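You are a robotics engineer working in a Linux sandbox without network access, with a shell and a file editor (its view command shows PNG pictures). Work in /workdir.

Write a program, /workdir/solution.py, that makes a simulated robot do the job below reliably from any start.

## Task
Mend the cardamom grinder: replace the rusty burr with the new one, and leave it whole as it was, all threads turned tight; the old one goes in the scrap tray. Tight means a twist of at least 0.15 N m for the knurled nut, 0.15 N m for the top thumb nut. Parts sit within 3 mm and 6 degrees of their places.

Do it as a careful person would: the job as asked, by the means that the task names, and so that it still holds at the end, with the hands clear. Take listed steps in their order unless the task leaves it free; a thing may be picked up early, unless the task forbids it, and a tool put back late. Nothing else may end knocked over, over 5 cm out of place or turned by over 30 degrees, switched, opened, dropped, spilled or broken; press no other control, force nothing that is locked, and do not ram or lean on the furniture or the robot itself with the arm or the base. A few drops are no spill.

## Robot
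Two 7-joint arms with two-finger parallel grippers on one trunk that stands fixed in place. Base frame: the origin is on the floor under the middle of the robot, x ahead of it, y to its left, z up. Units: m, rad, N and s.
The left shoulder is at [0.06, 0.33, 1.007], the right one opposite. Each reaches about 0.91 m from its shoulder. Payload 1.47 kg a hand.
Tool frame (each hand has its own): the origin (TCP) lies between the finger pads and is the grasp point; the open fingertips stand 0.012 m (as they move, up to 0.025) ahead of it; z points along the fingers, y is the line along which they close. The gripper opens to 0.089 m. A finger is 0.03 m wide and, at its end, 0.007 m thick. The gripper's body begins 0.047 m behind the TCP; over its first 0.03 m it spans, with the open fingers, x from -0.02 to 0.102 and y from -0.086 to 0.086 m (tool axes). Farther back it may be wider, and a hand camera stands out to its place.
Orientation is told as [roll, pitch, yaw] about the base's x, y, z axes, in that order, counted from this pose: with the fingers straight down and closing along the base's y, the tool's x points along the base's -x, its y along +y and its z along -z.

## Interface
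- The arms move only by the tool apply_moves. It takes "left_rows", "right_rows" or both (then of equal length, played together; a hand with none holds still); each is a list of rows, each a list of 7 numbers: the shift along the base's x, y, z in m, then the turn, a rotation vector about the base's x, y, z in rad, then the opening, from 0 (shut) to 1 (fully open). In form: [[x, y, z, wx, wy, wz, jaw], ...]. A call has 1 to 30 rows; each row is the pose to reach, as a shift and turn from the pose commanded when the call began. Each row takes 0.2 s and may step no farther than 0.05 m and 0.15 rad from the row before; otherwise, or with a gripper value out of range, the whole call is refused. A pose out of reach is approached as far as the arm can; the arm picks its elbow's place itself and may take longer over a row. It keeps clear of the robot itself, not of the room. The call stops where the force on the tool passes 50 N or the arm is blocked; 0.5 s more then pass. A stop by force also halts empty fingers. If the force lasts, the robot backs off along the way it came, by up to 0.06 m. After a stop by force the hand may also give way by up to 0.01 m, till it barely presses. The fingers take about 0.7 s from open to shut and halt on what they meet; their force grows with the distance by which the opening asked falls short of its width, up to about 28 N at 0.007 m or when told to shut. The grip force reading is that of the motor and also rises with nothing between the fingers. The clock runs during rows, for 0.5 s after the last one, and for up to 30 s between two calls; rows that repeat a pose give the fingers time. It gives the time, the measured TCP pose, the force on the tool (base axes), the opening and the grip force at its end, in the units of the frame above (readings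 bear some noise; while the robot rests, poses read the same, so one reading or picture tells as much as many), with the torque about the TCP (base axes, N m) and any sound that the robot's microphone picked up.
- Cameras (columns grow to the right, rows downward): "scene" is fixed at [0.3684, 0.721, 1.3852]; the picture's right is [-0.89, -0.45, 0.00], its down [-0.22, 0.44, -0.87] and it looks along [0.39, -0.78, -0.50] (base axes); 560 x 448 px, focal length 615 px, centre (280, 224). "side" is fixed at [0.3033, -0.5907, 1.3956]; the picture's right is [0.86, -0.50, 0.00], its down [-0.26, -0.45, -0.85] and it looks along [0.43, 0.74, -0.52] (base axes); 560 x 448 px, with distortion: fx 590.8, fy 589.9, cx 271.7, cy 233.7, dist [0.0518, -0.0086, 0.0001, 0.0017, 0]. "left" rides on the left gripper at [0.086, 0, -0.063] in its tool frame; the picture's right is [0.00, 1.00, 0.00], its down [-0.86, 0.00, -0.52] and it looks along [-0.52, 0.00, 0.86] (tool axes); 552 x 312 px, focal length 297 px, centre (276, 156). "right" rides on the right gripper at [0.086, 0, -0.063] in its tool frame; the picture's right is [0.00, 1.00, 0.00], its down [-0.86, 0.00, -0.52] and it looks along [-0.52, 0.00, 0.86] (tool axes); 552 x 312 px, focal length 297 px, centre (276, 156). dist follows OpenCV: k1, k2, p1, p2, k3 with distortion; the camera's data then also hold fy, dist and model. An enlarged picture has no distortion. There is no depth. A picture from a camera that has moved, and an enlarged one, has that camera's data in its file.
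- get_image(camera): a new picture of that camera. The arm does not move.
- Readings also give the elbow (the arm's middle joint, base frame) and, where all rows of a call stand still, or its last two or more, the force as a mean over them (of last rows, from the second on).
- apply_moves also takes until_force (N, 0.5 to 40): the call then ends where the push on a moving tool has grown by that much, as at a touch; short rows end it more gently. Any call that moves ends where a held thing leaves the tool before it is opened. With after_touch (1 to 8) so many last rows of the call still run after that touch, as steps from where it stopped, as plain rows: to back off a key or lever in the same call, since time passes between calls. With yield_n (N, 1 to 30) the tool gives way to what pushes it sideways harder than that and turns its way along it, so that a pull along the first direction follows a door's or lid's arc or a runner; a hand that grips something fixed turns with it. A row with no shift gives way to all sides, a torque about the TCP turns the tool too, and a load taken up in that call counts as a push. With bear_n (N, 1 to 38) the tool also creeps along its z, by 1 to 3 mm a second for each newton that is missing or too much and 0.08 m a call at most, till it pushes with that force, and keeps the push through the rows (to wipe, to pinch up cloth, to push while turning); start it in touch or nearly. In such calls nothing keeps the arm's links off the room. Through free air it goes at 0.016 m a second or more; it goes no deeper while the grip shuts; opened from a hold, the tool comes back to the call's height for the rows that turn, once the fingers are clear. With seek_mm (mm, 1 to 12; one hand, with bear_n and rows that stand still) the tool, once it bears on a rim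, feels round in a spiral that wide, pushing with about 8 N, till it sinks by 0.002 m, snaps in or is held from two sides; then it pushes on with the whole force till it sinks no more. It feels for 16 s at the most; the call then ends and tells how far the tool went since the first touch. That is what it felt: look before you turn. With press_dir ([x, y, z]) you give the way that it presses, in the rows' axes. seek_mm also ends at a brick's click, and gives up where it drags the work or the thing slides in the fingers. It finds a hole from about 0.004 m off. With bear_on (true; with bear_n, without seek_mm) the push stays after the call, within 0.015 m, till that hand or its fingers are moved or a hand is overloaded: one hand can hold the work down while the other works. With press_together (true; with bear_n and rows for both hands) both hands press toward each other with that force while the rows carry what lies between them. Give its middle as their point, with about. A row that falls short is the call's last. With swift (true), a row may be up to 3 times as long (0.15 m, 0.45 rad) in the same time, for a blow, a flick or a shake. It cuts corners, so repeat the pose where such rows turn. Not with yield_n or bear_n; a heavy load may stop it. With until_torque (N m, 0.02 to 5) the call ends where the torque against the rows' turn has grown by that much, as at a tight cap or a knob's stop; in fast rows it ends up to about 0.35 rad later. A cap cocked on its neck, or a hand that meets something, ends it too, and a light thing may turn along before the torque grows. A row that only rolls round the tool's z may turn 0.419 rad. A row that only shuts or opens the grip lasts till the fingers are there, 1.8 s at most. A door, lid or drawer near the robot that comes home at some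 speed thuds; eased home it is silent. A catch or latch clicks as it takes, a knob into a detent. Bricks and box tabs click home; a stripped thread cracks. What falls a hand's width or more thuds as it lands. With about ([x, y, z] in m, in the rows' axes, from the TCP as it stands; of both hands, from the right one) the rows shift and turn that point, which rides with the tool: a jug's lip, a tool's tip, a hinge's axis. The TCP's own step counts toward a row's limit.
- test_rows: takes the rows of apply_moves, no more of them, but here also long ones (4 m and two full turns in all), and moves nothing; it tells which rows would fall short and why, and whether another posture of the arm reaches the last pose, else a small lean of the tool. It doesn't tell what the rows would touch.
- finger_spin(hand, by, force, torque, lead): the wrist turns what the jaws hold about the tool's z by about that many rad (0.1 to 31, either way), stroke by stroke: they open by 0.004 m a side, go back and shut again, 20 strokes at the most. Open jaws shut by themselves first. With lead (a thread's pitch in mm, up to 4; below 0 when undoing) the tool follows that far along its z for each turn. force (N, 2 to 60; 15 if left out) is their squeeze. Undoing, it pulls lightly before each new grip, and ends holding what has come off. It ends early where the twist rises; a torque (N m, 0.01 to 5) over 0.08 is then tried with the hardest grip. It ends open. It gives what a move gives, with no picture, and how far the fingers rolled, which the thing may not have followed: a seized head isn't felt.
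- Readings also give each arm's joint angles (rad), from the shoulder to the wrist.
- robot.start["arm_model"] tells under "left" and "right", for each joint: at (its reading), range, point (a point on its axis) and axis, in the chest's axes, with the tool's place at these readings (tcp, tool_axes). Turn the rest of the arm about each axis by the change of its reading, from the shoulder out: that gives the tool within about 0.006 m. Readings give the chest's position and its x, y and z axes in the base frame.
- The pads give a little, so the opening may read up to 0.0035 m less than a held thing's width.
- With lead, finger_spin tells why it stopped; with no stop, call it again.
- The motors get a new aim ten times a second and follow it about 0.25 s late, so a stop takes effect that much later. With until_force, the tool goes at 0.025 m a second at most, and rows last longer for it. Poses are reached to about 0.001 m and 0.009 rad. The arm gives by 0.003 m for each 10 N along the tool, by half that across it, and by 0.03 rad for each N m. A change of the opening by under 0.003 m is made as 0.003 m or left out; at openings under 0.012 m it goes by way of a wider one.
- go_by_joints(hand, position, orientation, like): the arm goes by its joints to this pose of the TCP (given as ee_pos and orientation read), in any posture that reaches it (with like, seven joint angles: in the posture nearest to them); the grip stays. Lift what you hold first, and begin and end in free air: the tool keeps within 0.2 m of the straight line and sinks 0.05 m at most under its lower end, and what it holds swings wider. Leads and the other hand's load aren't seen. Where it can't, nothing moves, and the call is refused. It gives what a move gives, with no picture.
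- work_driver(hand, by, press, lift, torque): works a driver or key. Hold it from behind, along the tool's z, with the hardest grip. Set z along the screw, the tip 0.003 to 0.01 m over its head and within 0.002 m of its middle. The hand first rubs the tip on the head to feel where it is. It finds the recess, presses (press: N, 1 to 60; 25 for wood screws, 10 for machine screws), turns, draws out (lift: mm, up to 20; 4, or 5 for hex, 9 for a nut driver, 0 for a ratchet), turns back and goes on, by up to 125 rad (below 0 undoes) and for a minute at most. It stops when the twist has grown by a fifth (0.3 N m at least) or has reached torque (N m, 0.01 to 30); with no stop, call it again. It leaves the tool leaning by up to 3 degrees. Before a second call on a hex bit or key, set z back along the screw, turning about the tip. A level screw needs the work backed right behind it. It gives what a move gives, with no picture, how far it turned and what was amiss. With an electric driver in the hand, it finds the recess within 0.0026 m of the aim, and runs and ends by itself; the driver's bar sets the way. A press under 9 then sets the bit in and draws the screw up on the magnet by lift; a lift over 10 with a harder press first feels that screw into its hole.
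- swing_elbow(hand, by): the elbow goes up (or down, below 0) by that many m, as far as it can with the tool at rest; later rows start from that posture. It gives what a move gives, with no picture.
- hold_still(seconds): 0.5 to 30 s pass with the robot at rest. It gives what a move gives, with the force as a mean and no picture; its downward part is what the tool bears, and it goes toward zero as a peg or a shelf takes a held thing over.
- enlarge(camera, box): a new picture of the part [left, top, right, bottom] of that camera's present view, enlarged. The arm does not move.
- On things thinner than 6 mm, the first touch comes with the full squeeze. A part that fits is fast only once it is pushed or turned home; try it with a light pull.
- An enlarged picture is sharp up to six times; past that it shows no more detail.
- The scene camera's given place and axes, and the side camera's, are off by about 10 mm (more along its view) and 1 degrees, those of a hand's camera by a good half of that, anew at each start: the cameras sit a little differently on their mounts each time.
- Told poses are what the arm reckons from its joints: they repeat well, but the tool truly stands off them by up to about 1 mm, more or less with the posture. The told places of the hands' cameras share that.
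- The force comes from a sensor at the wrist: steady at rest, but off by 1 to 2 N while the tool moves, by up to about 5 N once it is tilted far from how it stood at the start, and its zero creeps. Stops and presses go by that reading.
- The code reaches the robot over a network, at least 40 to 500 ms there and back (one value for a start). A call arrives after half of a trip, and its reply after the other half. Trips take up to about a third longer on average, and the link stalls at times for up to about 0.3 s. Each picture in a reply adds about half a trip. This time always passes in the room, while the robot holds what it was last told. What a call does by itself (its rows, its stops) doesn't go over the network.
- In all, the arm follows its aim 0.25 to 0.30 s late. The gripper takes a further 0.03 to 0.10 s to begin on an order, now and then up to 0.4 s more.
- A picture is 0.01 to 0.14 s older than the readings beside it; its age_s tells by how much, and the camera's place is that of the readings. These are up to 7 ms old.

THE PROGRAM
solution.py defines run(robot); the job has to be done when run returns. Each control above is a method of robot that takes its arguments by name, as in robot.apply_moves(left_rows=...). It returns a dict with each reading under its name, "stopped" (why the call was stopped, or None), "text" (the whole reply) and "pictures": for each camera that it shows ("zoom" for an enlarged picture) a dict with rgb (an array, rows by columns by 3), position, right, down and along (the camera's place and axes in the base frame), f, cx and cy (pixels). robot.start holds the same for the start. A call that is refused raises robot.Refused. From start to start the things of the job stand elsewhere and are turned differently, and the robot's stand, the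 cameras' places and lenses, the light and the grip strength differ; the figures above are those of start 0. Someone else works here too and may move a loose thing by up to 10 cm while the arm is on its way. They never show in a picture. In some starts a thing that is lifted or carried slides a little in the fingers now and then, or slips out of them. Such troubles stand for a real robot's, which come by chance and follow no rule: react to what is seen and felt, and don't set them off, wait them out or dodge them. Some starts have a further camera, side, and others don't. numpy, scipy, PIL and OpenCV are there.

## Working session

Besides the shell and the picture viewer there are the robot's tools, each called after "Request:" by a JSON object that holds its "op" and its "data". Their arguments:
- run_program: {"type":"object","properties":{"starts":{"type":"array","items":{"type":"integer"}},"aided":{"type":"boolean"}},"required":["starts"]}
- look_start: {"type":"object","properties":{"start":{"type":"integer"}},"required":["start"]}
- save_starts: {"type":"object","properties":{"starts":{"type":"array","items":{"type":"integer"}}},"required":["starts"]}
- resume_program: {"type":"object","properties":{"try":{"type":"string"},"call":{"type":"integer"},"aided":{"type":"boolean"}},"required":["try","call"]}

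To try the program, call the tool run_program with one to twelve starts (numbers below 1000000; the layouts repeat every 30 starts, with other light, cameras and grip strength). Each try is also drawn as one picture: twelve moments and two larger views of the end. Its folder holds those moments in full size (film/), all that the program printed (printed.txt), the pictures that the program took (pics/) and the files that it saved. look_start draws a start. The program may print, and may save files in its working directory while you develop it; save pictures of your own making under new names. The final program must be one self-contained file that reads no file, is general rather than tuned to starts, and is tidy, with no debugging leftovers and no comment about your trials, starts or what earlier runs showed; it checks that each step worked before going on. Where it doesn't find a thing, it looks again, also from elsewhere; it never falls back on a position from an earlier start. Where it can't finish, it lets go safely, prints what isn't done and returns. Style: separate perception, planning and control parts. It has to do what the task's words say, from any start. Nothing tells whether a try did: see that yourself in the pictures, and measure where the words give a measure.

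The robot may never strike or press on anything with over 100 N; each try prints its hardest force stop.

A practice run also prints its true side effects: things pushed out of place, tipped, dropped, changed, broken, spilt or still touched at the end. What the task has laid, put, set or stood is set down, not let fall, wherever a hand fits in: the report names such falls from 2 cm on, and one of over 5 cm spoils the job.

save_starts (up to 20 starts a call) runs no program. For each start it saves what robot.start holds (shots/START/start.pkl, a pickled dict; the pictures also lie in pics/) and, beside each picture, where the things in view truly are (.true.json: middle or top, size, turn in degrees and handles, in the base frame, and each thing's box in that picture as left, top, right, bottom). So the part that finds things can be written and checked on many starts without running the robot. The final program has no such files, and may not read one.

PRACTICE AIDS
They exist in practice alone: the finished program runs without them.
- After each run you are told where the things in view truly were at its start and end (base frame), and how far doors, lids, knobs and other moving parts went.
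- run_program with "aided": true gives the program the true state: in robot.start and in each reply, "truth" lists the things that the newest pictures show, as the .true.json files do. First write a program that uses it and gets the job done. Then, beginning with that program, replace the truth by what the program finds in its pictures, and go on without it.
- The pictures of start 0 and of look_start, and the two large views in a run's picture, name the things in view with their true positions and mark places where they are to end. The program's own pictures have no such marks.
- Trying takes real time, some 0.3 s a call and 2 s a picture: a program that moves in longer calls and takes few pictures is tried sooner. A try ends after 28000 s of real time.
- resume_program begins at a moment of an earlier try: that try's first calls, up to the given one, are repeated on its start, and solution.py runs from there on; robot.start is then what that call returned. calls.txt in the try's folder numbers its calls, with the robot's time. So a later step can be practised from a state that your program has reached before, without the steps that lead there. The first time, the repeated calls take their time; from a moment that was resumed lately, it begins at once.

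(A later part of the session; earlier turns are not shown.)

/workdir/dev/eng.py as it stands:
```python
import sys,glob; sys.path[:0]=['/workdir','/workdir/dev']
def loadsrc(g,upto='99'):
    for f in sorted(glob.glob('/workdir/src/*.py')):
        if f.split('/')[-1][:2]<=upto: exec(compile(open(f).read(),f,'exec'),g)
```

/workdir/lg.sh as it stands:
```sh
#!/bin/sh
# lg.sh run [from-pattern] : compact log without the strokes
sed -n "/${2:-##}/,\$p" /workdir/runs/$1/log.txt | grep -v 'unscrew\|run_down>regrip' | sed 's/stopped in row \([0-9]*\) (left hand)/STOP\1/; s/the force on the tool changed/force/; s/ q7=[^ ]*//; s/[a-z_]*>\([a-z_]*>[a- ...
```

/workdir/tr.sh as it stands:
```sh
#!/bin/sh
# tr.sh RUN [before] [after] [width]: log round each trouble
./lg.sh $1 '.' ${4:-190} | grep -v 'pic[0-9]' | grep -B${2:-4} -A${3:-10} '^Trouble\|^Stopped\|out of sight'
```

```bash
cd /workdir && cat src/32_finding.py
```

```text
def borne_out(fit, support=0.55, count=20):
    return fit is not None and fit.count >= count and fit.support >= support


def evidence(fit):
    return (fit.support - 0.5) * np.sqrt(fit.count) if fit and fit.count else -np.inf


MAT_COLOUR = np.array([74.0, 95.0, 121.0])


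def white_balance(rgb):
    """The gains that give the mat, the large bluish thing in a picture, its own colour."""
    bluish = rgb[rgb[..., 2] > np.maximum(1.05 * rgb[..., :2].max(-1), 30)]
    return MAT_COLOUR / np.median(bluish, 0) if bluish.size > 0.08 * rgb.size else None


def warmth(rgb):
    """Red against blue: above zero for brass and rust, about zero for steel, below for the mat."""
    return (rgb[..., 0] - rgb[..., 2]) / (rgb[..., 0] + rgb[..., 2] + 10)


def is_blue(rgb):
    return (warmth(rgb) < -0.12) & (rgb[..., 2] > 1.08 * rgb[..., 1])


def is_red(rgb):
    red, green, blue = np.moveaxis(rgb, -1, 0)
    return (red > 1.4 * np.maximum(green, blue) + 8) & (green < 1.2 * blue + 0.1 * red)


def colour_suits(view, faces, tint):
    """For each row of points, whether enough of them have this tint."""
    pixels = view.project(faces)
    rgb = sample(view.rgb, pixels)
    right = (warmth(rgb) > tint[0]) & (warmth(rgb) < tint[1])
    green = rgb[..., 1] > 1.15 * np.maximum(rgb[..., 0], rgb[..., 2]) + 5
    return (right & ~green & view.shows(pixels)).mean(-1) >= 0.35


def patch(view, colour, z):
    """The rectangle round the largest patch of a colour: its frame and half sizes, long first."""
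    mask = cv2.morphologyEx(colour(view.rgb).astype(np.uint8), cv2.MORPH_OPEN, np.ones((5, 5)))
    outlines = cv2.findContours(mask, cv2.RETR_EXTERNAL, cv2.CHAIN_APPROX_SIMPLE)[0]
    if not outlines:
        return None, np.zeros(2)
    outline = view.on_plane(max(outlines, key=cv2.contourArea)[:, 0], z)
    centre, sizes, degrees = cv2.minAreaRect(outline[:, :2].astype(np.float32))
    yaw = np.radians(degrees + 90 * (sizes[1] > sizes[0]))
    return Frame.upright((*centre, z), yaw), np.sort(sizes)[::-1] / 2


def find_mat(view, z):
    frame, halves = patch(view, is_blue, z)
    return (frame, halves) if halves.min() > 0.1 else None


def find_tray(view, z):
    rim = TRAY[1].high[2]
    frame, halves = patch(view, is_red, z + rim)
    return frame.moved(-UP * rim) if np.abs(halves - TRAY[0].high[:2]).max() < 0.008 else None


def best_yaw(view, things, frame, limit=np.pi):
    """The frame, turned about the upright to where the things' off-axis edges fit best."""
    edges = [(thing.frame.out(points) - frame.p, tangents @ thing.frame.R.T)
             for thing in things for solid in thing.solids if not solid.centred
             for points, tangents in solid.edges(thing.frame.into(view.camera.p))]
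    if not edges:
        return frame
    arms, tangents = (np.vstack(column) for column in zip(*edges))

    def score(angle):
        back = turn(UP * angle).T
        return edge_scores(view, arms @ back + frame.p, tangents @ back, np.zeros((1, 3)))[0]

    return frame.moved(spin=UP * max(span(-limit, limit, 0.02), key=score))


def track(view, build, frame, radius, spread, others=(), rises=(0.0,), yaw_limit=0.0):
    """Find things within a radius of where they are expected, at one of the given rises."""
    points, tangents = visible_edges(view, build(frame), others)
    few = slice(None, None, 1 + len(points) // 200)
    across = span(-radius, radius, 2 * view.pixel_size(frame.p + UP * 0.02))
    shifts = lattice(across, across, rises)
    frame = frame.moved(shifts[edge_scores(view, points[few], tangents[few], shifts).argmax()])
    if yaw_limit:
        frame = best_yaw(view, build(frame), frame, yaw_limit)
    return refine(view, build, frame, spread, others)


STANDING = np.array([0.002, 0.002, 0.0004, 0.002, 0.002, 0.03])
LYING = np.array([0.002, 0.002, 0.0006, 0.02, 0.02, 0.12])
LOOSELY = np.array([0.002, 0.002, 0.002, 0.04, 0.04, 0.03])
HELD = np.array([0.0002, 0.0002, 0.002, 0.01, 0.01, 0.03])
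CLAMPED = np.array([0.0002, 0.0002, 0.0003, 0.003, 0.003, 0.05])


def sweep(view, build, rests, places, count):
    """The most promising frames: one of the rests (frames at the origin) at one of the places."""
    cells = np.unique(np.floor(places[:, :2] / 0.16), axis=0, return_inverse=True)[1].ravel()
    best, choice = np.full(len(places), -1.0), np.zeros(len(places), int)
    for cell in np.unique(cells):
        members = np.flatnonzero(cells == cell)
        middle = places[members].mean(0)
        for index, rest in enumerate(rests):
            points, tangents = visible_edges(view, build(rest.moved(middle)))
            few = slice(None, None, 1 + len(points) // 120)
            scores = edge_scores(view, points[few], tangents[few], places[members] - middle)
            choice[members[scores > best[members]]] = index
            best[members] = np.maximum(best[members], scores)
    for _ in range(min(count, len(places))):
        top = best.argmax()
        yield rests[choice[top]].moved(places[top])
        best[np.linalg.norm(places - places[top], axis=1) < 0.008] = -1


def places_in_view(view, scene, centre, radius):
    """A fine grid of places on the level surfaces round a centre, as far as the view shows."""
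    across = span(-radius, radius, 2 * view.pixel_size(centre))
    places = scene.grounded(centre + lattice(across, across, [0.0]))
    return places[scene.on_mat(places, -0.15) & view.shows(view.project(places))]


def find_grinder(view, scene):
    """Search the whole mat for the grinder."""
    places = places_in_view(view, scene, scene.mat.p, scene.mat_halves[0])
    places = places[scene.on_mat(places, 0.02)] * [1, 1, 0] + UP * scene.mat.p[2]
    fits = []
    for frame in sweep(view, scene.grinder, [Frame()], places, 5):
        frame = best_yaw(view, scene.grinder(frame), frame)
        fits.append(track(view, scene.grinder, frame, 0.006, STANDING * [1, 1, 20, 1, 1, 1],
                          rises=span(-0.04, 0.04, 0.01), yaw_limit=0.1))
    return max(fits, key=lambda fit: fit.support, default=None)


def track_grinder(view, scene, covers=()):
    """Fit the grinder near its last place, without the edges that the covers may hide."""
    start = Frame.upright((*scene.body.p[:2], scene.mat.p[2]), scene.body.yaw)
    return track(view, scene.grinder, start, 0.008, STANDING, [*scene.strewn(), *covers])


def track_on_shaft(view, scene, part, expected):
    """Fit a part on the shaft: near where it is expected, or else at any height and turn."""
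    play = 0.002 if part is RING else 0.0002
    spread = np.array([play, play, *LOOSELY[2:]])

    def between(lowest, highest, yaw_limit):
        frame = Frame.upright(scene.body.p + UP * lowest, scene.body.yaw + expected.yaw)
        return track(view, part.at, frame, 0.75 * play, spread, scene.things(without=[part]),
                     span(0, highest - lowest, 0.0005), yaw_limit)

    near = between(expected.p[2] - 0.002, expected.p[2] + 0.002, 0.4)
    if borne_out(near, 0.75) and not part.period:
        return near
    return max(near, between(part.seat - 0.002, SHAFT_TOP, part.period / 2), key=evidence)


def track_clamped(view, scene, part):
    """Fit a part that its nut keeps level on its seat, so that it can only have turned."""
    frame = scene.body * Frame.upright(UP * part.seat, scene.stack[part].yaw)
    return max((track(view, part.at, frame, 0.0, CLAMPED, scene.things([part]), yaw_limit=limit)
                for limit in (0.4, part.period / 2)), key=evidence)


def in_colour(view, part, fit):
    """The fit, without its support if what shows of the part hasn't its colours."""
    for points, tint in part.patches(fit.frame):
        shown = view.shows(view.project(points)) & ~hidden(points, view.camera.p, view.in_the_way)
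        if shown.sum() > 2 and not colour_suits(view, points[None, shown], tint)[0]:
            return fit._replace(support=0.0)
    return fit


def track_loose(view, scene, part, radius):
    """Fit a part near the place where it was last known to lie."""
    frame = scene.loose[part]
    return in_colour(view, part, track(view, part.at, frame, radius, LYING, scene.things([part]),
                                       yaw_limit=0.3 * (frame.tilt < 0.3)))


def track_held(view, load):
    """Fit a held part, which may have slid and tipped between the pads. They hide its flanks."""
    fingers = [Thing(finger_solids(load.width - 0.004), view.tool)]
    rises = span(-0.012, 0.002, MM / 2)
    fits = [track(view, load.part.at, view.tool * load.in_hand, 0.0, HELD, fingers, rises)]
    pads = Frame(UP * (finger_reach(load.width) - 0.005))
    for tip in () if borne_out(fits[0], 0.7) else (0.0, 0.15, -0.15, 0.3, -0.3, 0.5, -0.5):
        frame = view.tool * pads.moved(spin=(0, tip, 0)) * pads.inverse() * load.in_hand
        fits.append(track(view, load.part.at, frame, 0.005, LOOSELY, fingers, rises[::2]))
    return max(fits, key=evidence)


def free_places(view, scene, part, centre, radius):
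    """The places round a centre where the view might show a loose part."""
    places = places_in_view(view, scene, centre, radius)
    middles = places + UP * min(part.height, part.width) / 2
    columns, rows = np.clip(view.project(middles), 0, view.size - 1).astype(int).T
    fresh = view.changed[rows, columns] > 0
    taken = [frame.out(other.middle) for other, frame in scene.loose.items() if other is not part]
    for place in taken + scene.decoys:
        fresh &= np.linalg.norm((places - place)[:, :2], axis=1) > 0.012
    return places[fresh]


def rough_fits(view, part, lie, places, others):
    """Frames in which a part that lies thus at one of the places may show in the view."""
    face = part.patches(lie)[0][0]
    unlike_mat = np.maximum(part.tint, -0.16)
    suit = [colour_suits(view, batch[:, None] + face, unlike_mat)
            for batch in np.array_split(places, 1 + len(places) // 20000)]
    places = places[np.concatenate(suit)]
    places = places[~hidden(places + face.mean(0), view.camera.p, [*others, *view.in_the_way])]
    yaws = [azimuth(places.mean(0))] if len(places) else []
    if abs(lie.R[2, 2]) < 0.9:
        yaws = span(-np.pi, np.pi, min(0.22, 0.005 / part.radius))[1:]
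    rests = [Frame.upright(np.zeros(3), yaw) * lie for yaw in yaws]
    return [frame if lie.tilt else best_yaw(view, part.at(frame), frame)
            for frame in sweep(view, part.at, rests, places, 8)]


def find_loose(view, scene, part, centre, radius):
    """Search round a centre for a part that stands there, or else for one that has tumbled."""
    others = scene.things(without=[part])
    places = free_places(view, scene, part, centre, radius)

    def refined(frames):
        fits = [refine(view, part.at, frame, LYING if frame.tilt > 0.3 else STANDING, others)
                for frame in frames]
        return [in_colour(view, part, fit) for fit in fits
                if not scene.in_body(fit.frame.out(part.surface)).any()]

    fits = []
    for lie in (Frame(), *part.tumbles):
        if len(places) and not any(borne_out(fit, 0.9, 50) for fit in fits):
            fits += refined(rough_fits(view, part, lie, places, others))
    for fit in sorted(fits, key=evidence)[-2:]:
        if fit.frame.tilt > 0.3:
            fits += refined(fit.frame.moved(shift, UP * angle)
                            for shift in circle(0.0015, 4) for angle in (-0.04, 0.04))
    return max(fits, key=evidence, default=None)


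def ground_flaws(view, colour, points, things):
    """How many of those points of the ground that are in plain sight haven't this colour."""
    pixels = view.project(points)
    near = [hidden(points + shift, view.camera.p, [*things, *view.in_the_way])
            for shift in circle(0.006, 6)]
    seen = view.shows(pixels) & ~np.any(near, 0)
    return np.count_nonzero(~colour(sample(view.rgb, pixels[None])[0][seen]))


def calibrate(sightings, build):
    """The camera's mount and the grinder's frame, from views of it and its fit in each."""
    matches = []
    for view, frame in sightings:
        points, tangents = visible_edges(view, build(frame))
        normals, offsets, found = nearest_edges(view, points, tangents, 2.0)
        pixels = view.project(points) + offsets[:, None] * normals
        matches.append((view, frame.into(points[found]), pixels[found], normals[found]))
    first = Frame.upright(sightings[0][1].p, sightings[0][1].yaw)

    def unpack(values):
        return Frame(values[:3], turn(values[3:6])), first.moved(values[6:9], UP * values[9])

    def misses(values):
        mount, body = unpack(values)
        across = []
        for view, points, pixels, normals in matches:
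            view.camera = view.told * mount
            across.append(((view.project(body.out(points)) - pixels) * normals).sum(1))
        return np.concatenate(across)

    rough = least_squares(misses, np.zeros(10), x_scale=MM)
    fine = least_squares(misses, rough.x, x_scale=MM, loss='soft_l1', f_scale=0.7)
    return (*unpack(fine.x), float(np.median(np.abs(fine.fun))))


class Camera:
    """The left hand's camera."""
    OVERVIEW = [[(left, top, left + 207, top + 117) for left in (69, 276)] for top in (0, 117)]

    def __init__(self, robot):
        self.robot = robot
        self.mount, self.gains = Frame(), None
        self.whole = View(robot.start['pictures']['left'], self.mount)

    def enlarged(self, box):
        return self.robot.enlarge(camera='left', box=[int(v) for v in box])['pictures']['zoom']

    def close_up(self, tool, point, radius):
        """A view that shows at least this radius round the point, if the camera can."""
        lens = self.whole
        lens.camera = tool * CAMERA_IN_TOOL * self.mount
        half_height = np.clip(radius / lens.pixel_size(point), 30, lens.size[1] / 2)
        half = np.floor(lens.size * half_height / lens.size[1])
        middle = np.clip(np.round(lens.project(point)), half, lens.size - half)
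        return View(self.enlarged([*(middle - half), *(middle + half)]), self.mount, self.gains)

    def overview(self):
        """A sharp view of what lies beyond the fingers, put together from four enlargements."""
        tiles = [[self.enlarged(box) for box in row] for row in self.OVERVIEW]
        rgb = np.vstack([np.hstack([tile['rgb'] for tile in row]) for row in tiles])
        if self.gains is None:
            self.gains = white_balance(rgb)
        gains = 1.0 if self.gains is None else self.gains
        return View({**tiles[0][0], 'rgb': rgb}, self.mount, gains)
```

```bash
cd /workdir && ./tr.sh 034_start137 8 14 200 | awk '/knurled nut: it left/{f=1} f' | head -70; ./lg.sh 034_start137 '.' 200 | grep -B22 -m1 'knurled nut: it left'
```

```text
Trouble with the knurled nut: it left the fingers.
253 t=457.4 recover>open r1 p=[.7664 .3754 .814] F=[-.1 .7 -.2] Mz=.01 w=.0465 
254 t=459.7 sight_on_shaft>travel r7 p=[.6926 .2406 .9467] F=[-.3 .8 .3] Mz=.01 w=.0465 
 track sup=.84 n=450
 track sup=.19 n=85
 track sup=.18 n=87
 ~ body e=[ 1. -.4 -. ] yaw=-74.1/-74.0 tilt=.1/0 
256 t=462.7 overviews>travel r10 p=[.5878 .1701 1.238] F=[-.4 .9 .7] Mz=-.07 w=.0887 
 track sup=.93 n=681
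 track sup=1.00 n=87
 track sup=.97 n=95
 track sup=.92 n=59
 find_loose sup=.94 n=94
 pick (array([.767 .376 .762]) np.float64(.09) .0 .033 True)
 ~ body e=[ .5 -1.1 -.6] yaw=-74.0/-74.0 tilt=.0/0 
--
 track sup=.96 n=92
 ~ knurled nut e=[-.2 -.8 -.4] yaw=-10.3/132.0 tilt=.3/0 
263 t=470.6 pick_up>reach_down r2 p=[.7667 .3765 .7742] F=[.0 .6 .1] Mz=.01 w=.046 
264 t=472.1 reach_down>lower r4 p=[.7662 .3767 .7631] F=[-.2 .7 .0] Mz=.01 w=.046 
265 t=473.2 pick_up>shut_on r1 p=[.7662 .3768 .763] F=[-.3 .6 .0] Mz=.01 w=.0335 
 ~ load knurled nut [ .1 . 25.6] e=[-.2 -.4 -.4] yaw=4.9/132.0 tilt=.3/0
266 t=474.7 fit>pick_up r4 p=[.7658 .3774 .8131] F=[-.3 .5 -.9] Mz=.01 w=.0335 d nut[.766 .378 .792]y132t0 
267 t=477.2 put_on>travel r10 p=[.7103 .2766 .9397] F=[.0 .5 .0] Mz=.01 w=.0 d nut[.722 .295 .81]y122t0 STOP9: the held thing left the tool; 
Trouble with the knurled nut: it left the fingers.
268 t=478.5 recover>open r1 p=[.7103 .2767 .9395] F=[-.1 .8 .1] Mz=.01 w=.046 
269 t=479.4 recover>rise r1 p=[.7102 .2768 .9416] F=[-.1 .5 -.2] Mz=.01 w=.046 
270 t=480.7 sight_on_shaft>travel r2 p=[.6911 .2416 .9446] F=[-.2 .7 -.2] Mz=.01 w=.046 
 track sup=.83 n=453
 track sup=.18 n=85
 track sup=.26 n=87
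 ~ body e=[ 1.2 -.9 -. ] yaw=-74.2/-74.0 tilt=.1/0 
272 t=483.8 overviews>travel r10 p=[.5867 .1701 1.2385] F=[-.5 .5 .5] Mz=-.04 w=.0885 
 track sup=.89 n=681
 track sup=1.00 n=87
 track sup=.93 n=96
 track sup=.90 n=59
 find_loose sup=.88 n=58
 pick (array([.703 .096 .772]) np.float64(-.93) -.15 .009800000000000001 False)
 ~ body e=[ .3 -1.1 -.6] yaw=-74.1/-74.0 tilt=.0/0 
 ~ knurled nut e=[ -14.3 -205.4 -56.8] yaw=-53.4/122.0 tilt=90.3/0 
277 t=489.4 pick_up>travel r12 p=[.7025 .0969 .8411] F=[-.2 1.1 -.3] Mz=.03 w=.0225 cpu=.8
 track sup=.96 n=27
 ~ knurled nut e=[ -14. -203.1 -56.9] yaw=-53.2/122.0 tilt=90.3/0 
279 t=490.8 pick_up>reach_down r2 p=[.7023 .0983 .8025] F=[-.3 .9 -.6] Mz=.02 w=.0225 
280 t=494.3 reach_down>lower r10 p=[.7024 .0991 .773] F=[-.4 .7 -.4] Mz=.02 w=.0225 
281 t=495.6 pick_up>shut_on r1 p=[.7021 .0991 .7718] F=[-.3 .7 -.4] Mz=.02 w=.0 
Trouble with the knurled nut: the jaws did not close on it.
282 t=496.8 recover>open r1 p=[.7021 .0991 .7719] F=[-.3 .7 -.3] Mz=.02 w=.046 
283 t=497.9 recover>rise r2 p=[.7022 .0999 .8107] F=[-.3 .8 -.5] Mz=.02 w=.046 
284 t=502.2 overviews>travel r13 p=[.5877 .1704 1.2373] F=[-.8 .8 .7] Mz=-.05 w=.0887 
 track sup=.87 n=685
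 track sup=1.00 n=87
 track sup=.94 n=84
 track sup=.92 n=59
 track sup=.83 n=59
 pick (array([.708 .092 .77 ]) np.float64(-.93) .0 .009800000000000001 False)
 ~ body e=[ .7 -1. -.6] yaw=-74.1/-74.0 tilt=.0/0 
289 t=507.4 pick_up>travel r13 p=[.7062 .0912 .839] F=[-.1 .5 -.2] Mz=.01 w=.0225 
 track sup=.93 n=27
 ~ knurled nut e=[ -14.4 -202.4 -56.9] yaw=-52.7/122.0 tilt=90.2/0 
291 t=508.7 pick_up>reach_down r2 p=[.7065 .0928 .7999] F=[-.1 .5 .2] Mz=.02 w=.0225 
292 t=511.4 reach_down>lower r10 p=[.7069 .093 .7705] F=[-.1 .5 .1] Mz=.02 w=.0225 
293 t=512.5 pick_up>shut_on r1 p=[.7069 .093 .7705] F=[.0 .5 .4] Mz=.02 w=.0 
Trouble with the knurled nut: the jaws did not close on it.
294 t=513.8 recover>open r1 p=[.7069 .093 .7705] F=[-.2 .6 .0] Mz=.02 w=.0455 
295 t=515.0 recover>rise r2 p=[.7068 .0926 .8097] F=[.0 .8 .0] Mz=.01 w=.0455 
296 t=518.4 overviews>travel r13 p=[.5863 .1699 1.2385] F=[-.3 .9 .4] Mz=-.07 w=.0885 
 track sup=.89 n=681
 track sup=1.00 n=87
242 t=442.9 slide_down>lower r3 p=[.6924 .2413 .879] F=[-.5 .7 .5] Mz=.02 w=.02 opper[.693 .241 .842]y-74t0 STOP3: force 
243 t=444.0 let_go>open r1 p=[.6923 .2413 .879] F=[-.4 .8 .2] Mz=.01 w=.0325 
 ~ hopper stack e=[-. .4 -.2] yaw=-73.9/-74.0 tilt=.0/0 [ . . 76.]
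244 t=445.3 fit>rise r3 p=[.692 .2419 .9433] F=[-.1 .8 -.4] Mz=.01 w=.0325 
245 t=446.2 sight_on_shaft>travel r1 p=[.692 .2417 .9453] F=[.0 .4 -.2] Mz=.01 w=.0325 
246 pic72 fit>sight_on_shaft
 track sup=.88 n=521
 track sup=.98 n=244
 track sup=.98 n=244
## fit knurled nut call 246
 pick (array([.767 .376 .762]) np.float64(.32) .0 .033 True)
 ~ body e=[ 1. -.8 -.2] yaw=-74.0/-74.0 tilt=.1/0 
 ~ hopper stack e=[ .1 . -. ] yaw=-74.2/-74.0 tilt=.0/0 [ .1 . 76.1]
247 t=450.0 pick_up>travel r13 p=[.7658 .3758 .8314] F=[.7 .3 .0] Mz=.0 w=.0455 
248 pic73 fit>pick_up>sight_loose
 track sup=.92 n=92
 ~ knurled nut e=[ .5 -.8 -.4] yaw=18.2/125.0 tilt=.2/0 
249 t=451.5 pick_up>reach_down r2 p=[.7662 .3744 .7753] F=[.0 .7 -.2] Mz=.01 w=.0455 
250 t=453.1 reach_down>lower r4 p=[.7662 .3751 .7635] F=[-.1 1.0 -.1] Mz=.01 w=.0455 
251 t=454.4 pick_up>shut_on r1 p=[.7659 .3752 .7648] F=[-.5 .9 .4] Mz=.01 w=.0315 d nut[.767 .376 .742]y132t0 
 ~ load knurled nut [ .3 -. 26.8] e=[-.6 .5 -.4] yaw=18.3/132.0 tilt=.2/0
252 t=456.1 fit>pick_up r4 p=[.7664 .3755 .814] F=[.0 .6 -.2] Mz=.0 w=.0 d nut[.767 .377 .742]y132t0 STOP4: the held thing left the tool; 
Trouble with the knurled nut: it left the fingers.
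```

```bash
cd /workdir && cat src/20_models.py | sed -n 120,304p; cat dev/show.py
```

```text
        self.radius = np.hypot(*self.surface[:, :2].T).max()
        self.tumbles = [self.lying(turn(spin)) for spin in np.radians(tumbles)]

    def at(self, frame):
        return [Thing(self.solids, frame)]

    def lying(self, R):
        """Its frame when it lies, turned thus, on the ground over the origin."""
        return Frame((*-(R @ self.middle)[:2], -(self.surface @ R[2]).min()), R)

    def patches(self, frame):
        """Groups of points that show its colours from above, each with its tint."""
        stands = frame.tilt < 0.8
        face = frame.out(self.face) if stands else frame.out(self.middle) + circle(0.003, 4)
        knobs = [np.array([x, 0, (low + high) / 2]) for x, low, high, _ in self.handles if x]
        return [(face, self.tint)] + [(frame.out(knob) + circle(0.004, 8), WOOD) for knob in knobs]

    def bearing(self, frame):
        """The heading that the jaws have to suit; any serves for a round part that stands."""
        if abs(frame.R[2, 2]) < 0.9:
            return float(np.arctan2(frame.R[1, 2], frame.R[0, 2]))
        return frame.yaw if self.period else 0.0


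BODY = [
    Block((-68, 68), (-68, 68), (0, 12)),
    Block((-59.7, 59.7), (-59.7, 59.7), (12, 67.2), shows='xy'),
    *(Lathe([(0, 68), (3.5, 68), (3.5, 69.1), (0, 69.1)], rims=[2], at=(x, y))
      for x in (-47.8, 47.8) for y in (-47.8, 47.8)),
    Lathe([(24.8, 68), (30.8, 68), (30.8, 76.6), (24.8, 76.6)], rims=[2, 3]),
    Lathe([(0, 68), (4.1, 68), (4, 142), (2.75, 143), (3.1, 164), (2, 166), (0, 166)],
          rims=[5], flanks=[1, 3])]
PLATE_HALF, PLATE_TOP, SHAFT_TOP = 0.060, 0.068, 0.166
THREAD_TURNS = 6
TIGHT, FIRM = 0.15, 0.54
SQUARE = np.radians(5)
SLACK = 0.013

BURR = [Lathe([(4.3, 0), (14, 0), (8.6, 21), (9, 31.6), (4.3, 31.6)], rims=[3, 4], flanks=[2])]
RUSTY_BURR, NEW_BURR = (
    Part(name, BURR, seat=68, handles=[(0, 20.3, 31.6, 18), (0, 0, 9, 27.5)], face=(6.6, 31.6),
         tint=tint, leans=(0.66,), tumbles=[(99, 0, 0), (180, 0, 0)])
    for name, tint in (('rusty burr', RUST), ('new burr', STEEL)))
RING = Part(
    'grinding ring',
    [Lathe([(16, 0), (22.7, 0), (22.5, 21), (21.9, 22), (16.2, 22)], rims=[1, 3, 4], flanks=[1])],
    seat=68, handles=[(0, 10.8, 22, 45.5)], face=(19, 22), tint=STEEL, leans=(0.66,),
    tumbles=[(90, 0, 0)])
HOPPER = Part(
    'hopper',
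    [Lathe([(24, 0), (27, 0), (27, 12), (42.9, 39), (42.9, 50), (39.8, 50), (39.8, 41), (24, 14)],
           rims=[4, 5]),
     Lathe([(4.5, 38), (9.9, 38), (10, 57.8), (4.5, 57.8)], rims=[2, 3], flanks=[1]),
     Block((-37, 37), (-1.9, 1.9), (38, 45.7), shows='x')],
    seat=76, handles=[(0, 40, 57.8, 20), (0, 47, 57.8, 20), (0, 0, 12, 54)], face=(41.3, 50),
    tint=BRASS, leans=(0.0, 0.15, 0.3), tumbles=[(69, 0, 0), (88, 0, 0), (180, 0, 0)], period=np.pi)
KNURLED_NUT = Part(
    'knurled nut',
    [Lathe([(4.3, 0), (17.1, 0), (17, 9.8), (4.3, 9.8)], rims=[1, 2, 3], flanks=[1])],
    seat=134, handles=[(0, 1.5, 9.8, 33)], face=(11, 9.8), tint=STEEL, tumbles=[(90, 0, 0)],
    pitch=1.25)
CRANK = Part(
    'crank',
    [Lathe([(3.25, 0), (11, 0), (11, 11.8), (3.25, 11.8)], rims=[2, 3]),
     Block((10, 69), (-5.6, 5.6), (0, 3.3), shows='x'),
     Lathe([(0, 3), (4, 3), (4, 8), (8.8, 13), (8.8, 27), (6, 30), (0, 30)],
           flanks=[3], at=(63, 0))],
    seat=144, handles=[(0, 1.8, 11.8, 22), (0, 4.5, 11.8, 22), (63, 11, 27, 17.6)],
    face=(7, 11.8), tint=STEEL, tumbles=[(90, 1.6, -1.6), (-90, 1.6, 1.6)], period=2 * np.pi,
    drag=(0.08, 0.065))
THUMB_NUT = Part(
    'thumb nut',
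    [Lathe([(0, 0), (12.1, 0), (12, 15), (5, 21), (0, 21)], rims=[1, 2, 3], flanks=[1])],
    seat=156, handles=[(0, 1.8, 15, 24)], face=(8.5, 18), tint=BRASS,
    tumbles=[(90, 0, 0), (139.4, 0, 0), (180, 0, 0)], pitch=1.0)
ABOVE_BURR = [RING, HOPPER, KNURLED_NUT, CRANK, THUMB_NUT]

TRAY = [Block((-55, 55), (-45, 45), (0, 4)),
        *(Block((-55, 55), y, (0, 22)) for y in ((-45, -41), (41, 45))),
        *(Block(x, (-45, 45), (0, 22)) for x in ((-55, -51), (51, 55)))]
TRAY_INSIDE, TRAY_FLOOR = np.array([0.051, 0.041]), 0.004
MAT_THICKNESS = 0.012
SOMETHING = [Lathe([(0, 0), (45, 0), (45, 45), (0, 45)])]

HAND = [Block((-20, 20), (-65, 65), (-77, -46)),
        Block((-38, 38), (-58, 58), (-150, -77)),
        Block((-64, -38), (-25, 25), (-120, -73)),
        Block((66, 106), (-25, 25), (-85, -45)),
        Block((38, 75), (-12, 12), (-125, -73)),
        Block((-45, 45), (-45, 45), (-280, -150)),
        Block((-110, -45), (-80, 80), (-280, -215))]
CAMERA_IN_TOOL = Frame((0.0862, 0.0, -0.0631),
                       [[0.0, -0.856, -0.517], [1.0, 0.0, 0.0], [0.0, -0.517, 0.856]])
SHOULDER = np.array([0.06, 0.33, 1.007])
FULL_OPENING = 0.089
FINGER_HALF = 0.015


def azimuth(point):
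    """The heading from the shoulder to the point; the wrist is mid-range at this heading."""
    return float(np.arctan2(point[1] - SHOULDER[1], point[0] - SHOULDER[0]))


def finger_reach(opening):
    """How far the fingertips stand ahead of the TCP; they swing on an arc."""
    return np.sqrt(0.055 ** 2 - (0.0355 - (FULL_OPENING - opening) / 2) ** 2) - 0.030


@lru_cache(maxsize=64)
def finger_solids(opening):
    """The two fingers in the tool frame."""
    tip, pad = finger_reach(opening) / MM, opening / 2 / MM
    steps = [(15, 8, (tip - 20, tip)), (15, 22, (tip - 45, tip - 20)),
             (18, max(40, 60 - pad), (-50, tip - 45))]
    return [Block((-half, half), sorted((side * pad, side * (pad + thick))), z)
            for half, thick, z in steps for side in (-1, 1)]


def within(frame, half_sizes, points):
    """Which points lie over the rectangle round this frame."""
    return np.all(np.abs(frame.into(points)[..., :2]) < half_sizes, -1)


class Scene:
    """What is known of where the things are.

    stack holds frames within the body's, loose holds frames within the base's. At a surprise the
    ground looked wrong; a decoy looked like a part from afar, but not from close by.
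    """

    def __init__(self):
        self.mat = self.mat_halves = self.tray = self.body = None
        self.stack = {part: Frame(UP * part.seat) for part in (RUSTY_BURR, *ABOVE_BURR)}
        self.loose = {}
        self.surprises = []
        self.decoys = []

    def place_of(self, part):
        return self.body * self.stack[part] if part in self.stack else self.loose[part]

    def forget(self, part):
        self.stack.pop(part, None)
        self.loose.pop(part, None)

    def grinder(self, body, without=()):
        """The body, put at this frame, and the parts on its shaft."""
        return [Thing(BODY, body)] + [Thing(part.solids, body * frame)
                                      for part, frame in self.stack.items() if part not in without]

    def strewn(self, without=()):
        """The things that are not on the grinder's shaft."""
        tray = [Thing(TRAY, self.tray)] if self.tray else []
        return tray + [Thing(part.solids, frame)
                       for part, frame in self.loose.items() if part not in without]

    def obstacles(self, without=()):
        """The things, and room for something unknown wherever the ground looked wrong."""
        return self.things(without) + [Thing(SOMETHING, Frame(place)) for place in self.surprises]

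    def things(self, without=()):
        return self.grinder(self.body, without) + self.strewn(without)

    def on_mat(self, points, margin=0.0):
        return within(self.mat, self.mat_halves - margin, points)

    def in_body(self, points):
        sunk = points[:, 2] < self.body.p[2] + PLATE_TOP - 0.005
        return sunk & within(self.body, PLATE_HALF - 0.003, points)

    def in_tray(self, points):
        return within(self.tray, TRAY_INSIDE, points)

    def tray_holds(self, part):
        return part in self.loose and bool(self.in_tray(self.loose[part].out(part.middle)))

    def grounded(self, points):
        """These points, put on whatever level surface lies there."""
        height = np.where(self.on_mat(points), 0.0, -MAT_THICKNESS)
        if self.tray:
            height[self.in_tray(points)] = TRAY_FLOOR
        if self.body:
            height[within(self.body, PLATE_HALF, points)] = PLATE_TOP
        return np.column_stack([points[:, :2], self.mat.p[2] + height])


"show.py out cols h RUN:i[o] ... : recorded pictures (o = overview mosaic from i)"
from dims import *
ims=[]; RS={}
for a in sys.argv[4:]:
    run,i=a.split(':'); R=RS.get(run) or RS.setdefault(run,load(run)); whole=i.endswith('o'); i=int(i.rstrip('o'))
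    v=view_of(R,i,whole); ims.append(overlay(v,None,k=1,tag=a[-10:]))
mont(ims,sys.argv[1],int(sys.argv[2]),int(sys.argv[3]))
```

```bash
cd /workdir && ./lg.sh 034_start137 '.' 200 | grep -A3 '^27[2-9] ' | grep pic; ls runs/034_start137 runs/034_start137/film
```

```text
273 pic81 recover>survey>overviews
274 pic82 recover>survey>overviews
275 pic83 recover>survey>overviews
276 pic84 recover>survey>overviews
277 t=489.4 pick_up>travel r12 p=[.7025 .0969 .8411] F=[-.2 1.1 -.3] Mz=.03 w=.0225 cpu=.8
278 pic85 fit>pick_up>sight_loose
279 t=490.8 pick_up>reach_down r2 p=[.7023 .0983 .8025] F=[-.3 .9 -.6] Mz=.02 w=.0225 
281 t=495.6 pick_up>shut_on r1 p=[.7021 .0991 .7718] F=[-.3 .7 -.4] Mz=.02 w=.0 
runs/034_start137:
calls.txt
film
film.png
log.txt
pics
printed.txt
rec.pkl
snaps.pkl
solution.py

runs/034_start137/film:
00_0s.png
01_26s.png
02_50s.png
03_79s.png
04_107s.png
05_147s.png
06_186s.png
07_237s.png
08_298s.png
09_372s.png
10_469s.png
11_567s.png
```

```bash
cd /workdir/dev && python3 show.py /workdir/m.png 1 620 034_start137:81o 034_start137:85
```

```text
(no output)
```

View /workdir/m.png

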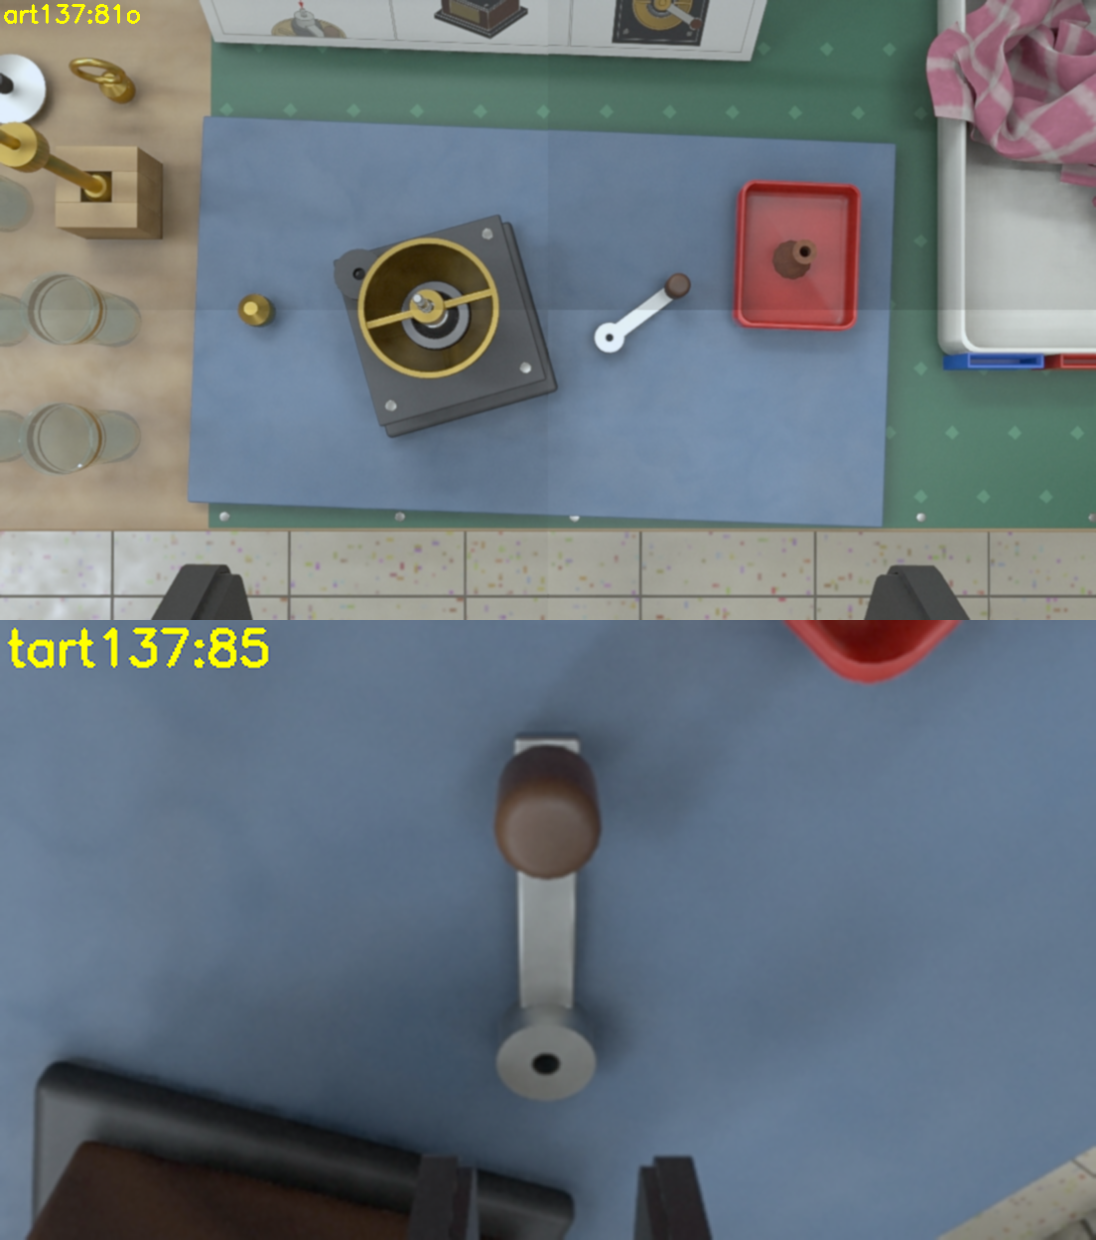

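```bash
cd /workdir && sed -n 1,120p src/20_models.py; cat dev/t_drop.py; cat dev/dims.py
```

```text
# ======================================================================================
# Models of the things
# ======================================================================================

class Lathe:
    """A solid of revolution about an upright axis.

    Its profile is a closed line of (radius, height) corners. The corners listed as rims show
    as circles; the sides that begin at the corners listed as flanks show in outline.
    """
    CELL = 0.25 * MM

    def __init__(self, profile, rims=(), flanks=(), at=(0, 0)):
        self.profile = np.array(profile, float) * MM
        self.rims, self.flanks = rims, flanks
        self.at = np.array([*at, 0.0]) * MM
        self.centred = not self.at.any()
        radius, top = self.profile.max(0)
        self.low = self.at + [-radius, -radius, self.profile[:, 1].min()]
        self.high = self.at + [radius, radius, top]
        section = np.zeros((int(top / self.CELL) + 3, int(1.5 * radius / self.CELL) + 3), np.uint8)
        cv2.fillPoly(section, [np.round(self.profile / self.CELL).astype(np.int32)], 1)
        self.section = cv2.erode(section, np.ones((5, 5), np.uint8))
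        line = [a + (b - a) * share for a, b in zip(self.profile, np.roll(self.profile, -1, 0))
                for share in span(0, 1, 0.008 / np.linalg.norm(b - a))[:-1]]
        self.surface = np.vstack([self.at + circle(r, int(8 + 600 * r), z) for r, z in line])

    def holds(self, points):
        """Which points within the solid's bounds lie in it."""
        r = np.hypot(points[..., 0] - self.at[0], points[..., 1] - self.at[1])
        row, column = (points[..., 2] / self.CELL).astype(int), (r / self.CELL).astype(int)
        return self.section[row, column] > 0

    def edges(self, eye, every=False):
        """Points on the edges that show, or on every edge, and the edges' directions."""
        radii, heights = self.profile.T
        rims = np.flatnonzero(radii) if every else list(self.rims)
        flanks = np.flatnonzero(np.diff(heights) > 0) if every else self.flanks
        for r, z in self.profile[rims]:
            out = circle(1.0, int(12 + 1800 * r))
            yield self.at + r * out + z * UP, np.cross(UP, out)
        x, y, height = eye - self.at
        for i in flanks:
            (r0, z0), (r1, z1) = self.profile[i:i + 2]
            cosine = (r0 + (r1 - r0) / (z1 - z0) * (height - z0)) / max(np.hypot(x, y), 1e-6)
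            for side in (-1, 1) if abs(cosine) < 1 else ():
                out = level(np.arctan2(y, x) + side * np.arccos(cosine))
                yield straight_edge(self.at + r0 * out + z0 * UP, self.at + r1 * out + z1 * UP)


class Block:
    """A box. The sides of its top that run along the named axes show as edges."""
    centred = False

    def __init__(self, x, y, z, shows=''):
        self.low, self.high = np.array([x, y, z], float).T * MM
        self.shows = shows
        points = lattice(*(span(a, b, 0.01) for a, b in zip(self.low, self.high)))
        self.surface = points[~self.holds(points)]

    def holds(self, points):
        return np.all((points > self.low + 0.4 * MM) & (points < self.high - 0.4 * MM), -1)

    def edges(self, eye, every=False):
        (x0, y0, z0), (x1, y1, z1) = self.low, self.high
        for z in (z0, z1) if every else (z1,):
            sides = {'x': [((x0, y, z), (x1, y, z)) for y in (y0, y1)],
                     'y': [((x, y0, z), (x, y1, z)) for x in (x0, x1)]}
            for axis in self.shows:
                for a, b in sides[axis]:
                    yield straight_edge(np.array(a), np.array(b))


def circle(radius, count, z=0.0):
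    angles = np.linspace(0, 2 * np.pi, count, endpoint=False)
    return np.column_stack([radius * np.cos(angles), radius * np.sin(angles), np.full(count, z)])


def straight_edge(a, b):
    length = np.linalg.norm(b - a)
    count = int(3 + 300 * length)
    shares = (np.arange(count)[:, None] + 0.5) / count
    return a + (b - a) * shares, np.tile((b - a) / length, (count, 1))


def surface_of(solids):
    return np.vstack([solid.surface for solid in solids])


Thing = namedtuple('Thing', 'solids frame')
Handle = namedtuple('Handle', 'x low high width')

# Tints are ranges of red against blue. Steel may mirror the blue mat.
STEEL, WOOD, BRASS, RUST = (-1.0, 0.16), (0.04, 1.0), (0.16, 1.0), (0.16, 1.0)


class Part:
    """A part of the grinder. Its frame lies at its foot, on the axis of its bore.

    seat: the height of its foot when fitted.  leans: the tool's leans that serve at the shaft.
    handles: the cylinders on it that the jaws can close on; the first one serves at the shaft.
    A handle off its axis is a wooden knob.
    face: a circle (radius, height) on its top that shows its tint.
    tumbles: the turns (rotation vectors in degrees) in which it may lie after a fall.
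    period: the turn after which it looks the same, 0 if it is round.
    pitch: its thread's, 0 if it has none.
    drag: how far it turns along as the nut over it runs down, and as that is tightened.
    """

    def __init__(self, name, solids, seat, handles, face, tint,
                 leans=(0.0,), tumbles=(), period=0.0, pitch=0.0, drag=(0.0, 0.0)):
        self.name, self.solids, self.tint, self.leans = name, solids, tint, leans
        self.seat, self.pitch, self.period, self.drag = seat * MM, pitch * MM, period, drag
        self.handles = [Handle(*handle) for handle in np.array(handles) * MM]
        self.grip, self.width = self.handles[0].low, self.handles[0].width
        self.opening, self.middle = self.width + SLACK, UP * self.handles[0].high / 2
        self.face = circle(face[0] * MM, 8, face[1] * MM)
        self.surface = surface_of(solids)
        self.height = self.surface[:, 2].max()
        self.radius = np.hypot(*self.surface[:, :2].T).max()
"t_drop.py RUN... : every search for a part that has left the fingers, redone offline"
from dims import *
import time,re
from multiprocessing import Pool
NAME={v:k for k,v in PARTS.items()}
def one(run):
    R=load(run); L=open(f'/workdir/runs/{run}/log.txt').read().split('\n'); part=None; out=[]; ims=[]; c4=0
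    for l in L:
        m=re.match(r'Trouble with the (.*): it left',l)
        if m: part=BYNAME[m[1]]; k=0; c4=0
        if 'shut_on' in l: part=None
        m=re.match(r'\d+ pic(\d+) (\S+)',l)
        if not(m and part): continue
        i=int(m[1]); whole='overviews' in m[2]
        if whole:
            c4+=1
            if c4%4!=1 or k>4: continue
        elif 'sight_loose' not in m[2]: continue
        r=R[i+3*whole]; t=r['T'][NAME[part]]
        if t['tilt']<15 and not ALL: continue
        v=view_of(R,i,whole); sc=scene_of(r); sc.forget(part); c=np.array(t['centre'])
        if whole: v.compare(view_of(R,8+4*k,True),.737); k+=1
        t0=time.time(); guess=Frame(*r['loose'][part.name]).out(part.middle) if part.name in r['loose'] else c
        f=find_loose(v,sc,part,sc.mat.p if whole else guess,.42 if whole else .045)
        if f is None: out.append(f'{run[-8:]} {i} {part.name} None seen={v.shows(v.project(c))}'); continue
        cc=f.frame.out(np.array([.0305*(part is CRANK),0,part.height/2]))
        out.append(f"{run[-8:]} {i}{'o'*whole} {part.name} sup {f.support:.2f} n {f.count} ev {evidence(f):.1f} e {np.round((cc-c)*1e3)} tilt {np.degrees(f.frame.tilt):.0f}/{t['tilt']} {time.time()-t0:.1f}s")
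        if f.count:
            im=overlay(v,part.at(f.frame),k=2); u=(v.project(cc)*2).astype(int); h=int(2*max(.024,part.radius*1.2)/v.pixel_size(f.frame.p))
            im=cv2.resize(cv2.getRectSubPix(im,(2*h,2*h),tuple(float(x) for x in np.clip(u,0,v.size*2-1))),(170,170),interpolation=cv2.INTER_AREA); cv2.putText(im,f'{run[-3:]}:{i}',(2,14),0,.5,(0,255,255),1); ims.append(im)
    return out,ims
ALL='all' in sys.argv
R=Pool(2).map(one,[a for a in sys.argv[1:] if a!='all'],1); ims=sum((r[1] for r in R),[])
print(*sum((r[0] for r in R),[]),sep='\n')
if ims: mont(ims,'/tmp/a.png',9,170)
from eng import *; loadsrc(globals(),'40')
from recs import load; from mont import mont; import pickle,sys
np.set_printoptions(suppress=True,precision=2,linewidth=170)
PARTS={'top thumb nut':THUMB_NUT,'grinder crank':CRANK,'knurled nut':KNURLED_NUT,'grinder hopper':HOPPER,'grinding ring':RING,'rusty burr':RUSTY_BURR,'new burr':NEW_BURR}
BYNAME={p.name:p for p in PARTS.values()}
def tframe(T,n):
    t=T[n]; c=np.array(t['centre'],float); y=np.radians(t['yaw'])
    if n=='cardamom grinder body': c[2]=0.737; return Frame.upright(c,y)
    R=turn(UP*y)
    if n=='grinder crank':
        R=R@turn([0,np.radians(t['tilt']),0]); return Frame(c-R@[0.0305,0,0.015],R)
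    return Frame(c-UP*PARTS[n].height/2,R)
def mosaic(R,i):
    t=[R[i+k]['pic'] for k in range(4)]
    return {**t[0],'rgb':np.vstack([np.hstack([t[0]['rgb'],t[1]['rgb']]),np.hstack([t[2]['rgb'],t[3]['rgb']])])}
def scene_of(r):
    sc=Scene(); F=lambda x:x and Frame(*x)
    sc.body,sc.mat,sc.tray,sc.mat_halves=F(r['body']),F(r['mat']),F(r['tray']),r['halves']
    sc.stack={BYNAME[n]:F(f) for n,f in r['stack'].items()}; sc.loose={BYNAME[n]:F(f) for n,f in r['loose'].items()}
    return sc
def view_of(R,i,whole=False):
    r=R[i]; v=View(mosaic(R,i) if whole else r['pic'],Frame(*r['mount']),white_balance(mosaic(R,0)['rgb']))
    v.in_the_way=[Thing(finger_solids(r['w']),v.tool)]
    return v
def overlay(view,things,others=(),k=2,tag=''):
    im=cv2.resize(((np.clip(view.rgb/255,0,1)**.7)*255).astype(np.uint8)[:,:,::-1],None,fx=k,fy=k,interpolation=cv2.INTER_CUBIC)
    if things:
        P,Tn=visible_edges(view,things,others); n,o,f=nearest_edges(view,P,Tn,2.)
        for u,ok in zip(view.project(P),f&(abs(o)<1.3)): cv2.circle(im,tuple(int(x) for x in np.clip((u+.5)*k*8-4,-1e5,1e5)),10,(0,255,0) if ok else (0,0,255),-1,cv2.LINE_AA,3)
    cv2.putText(im,tag,(3,22),0,.8,(0,255,255),2); return im
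```

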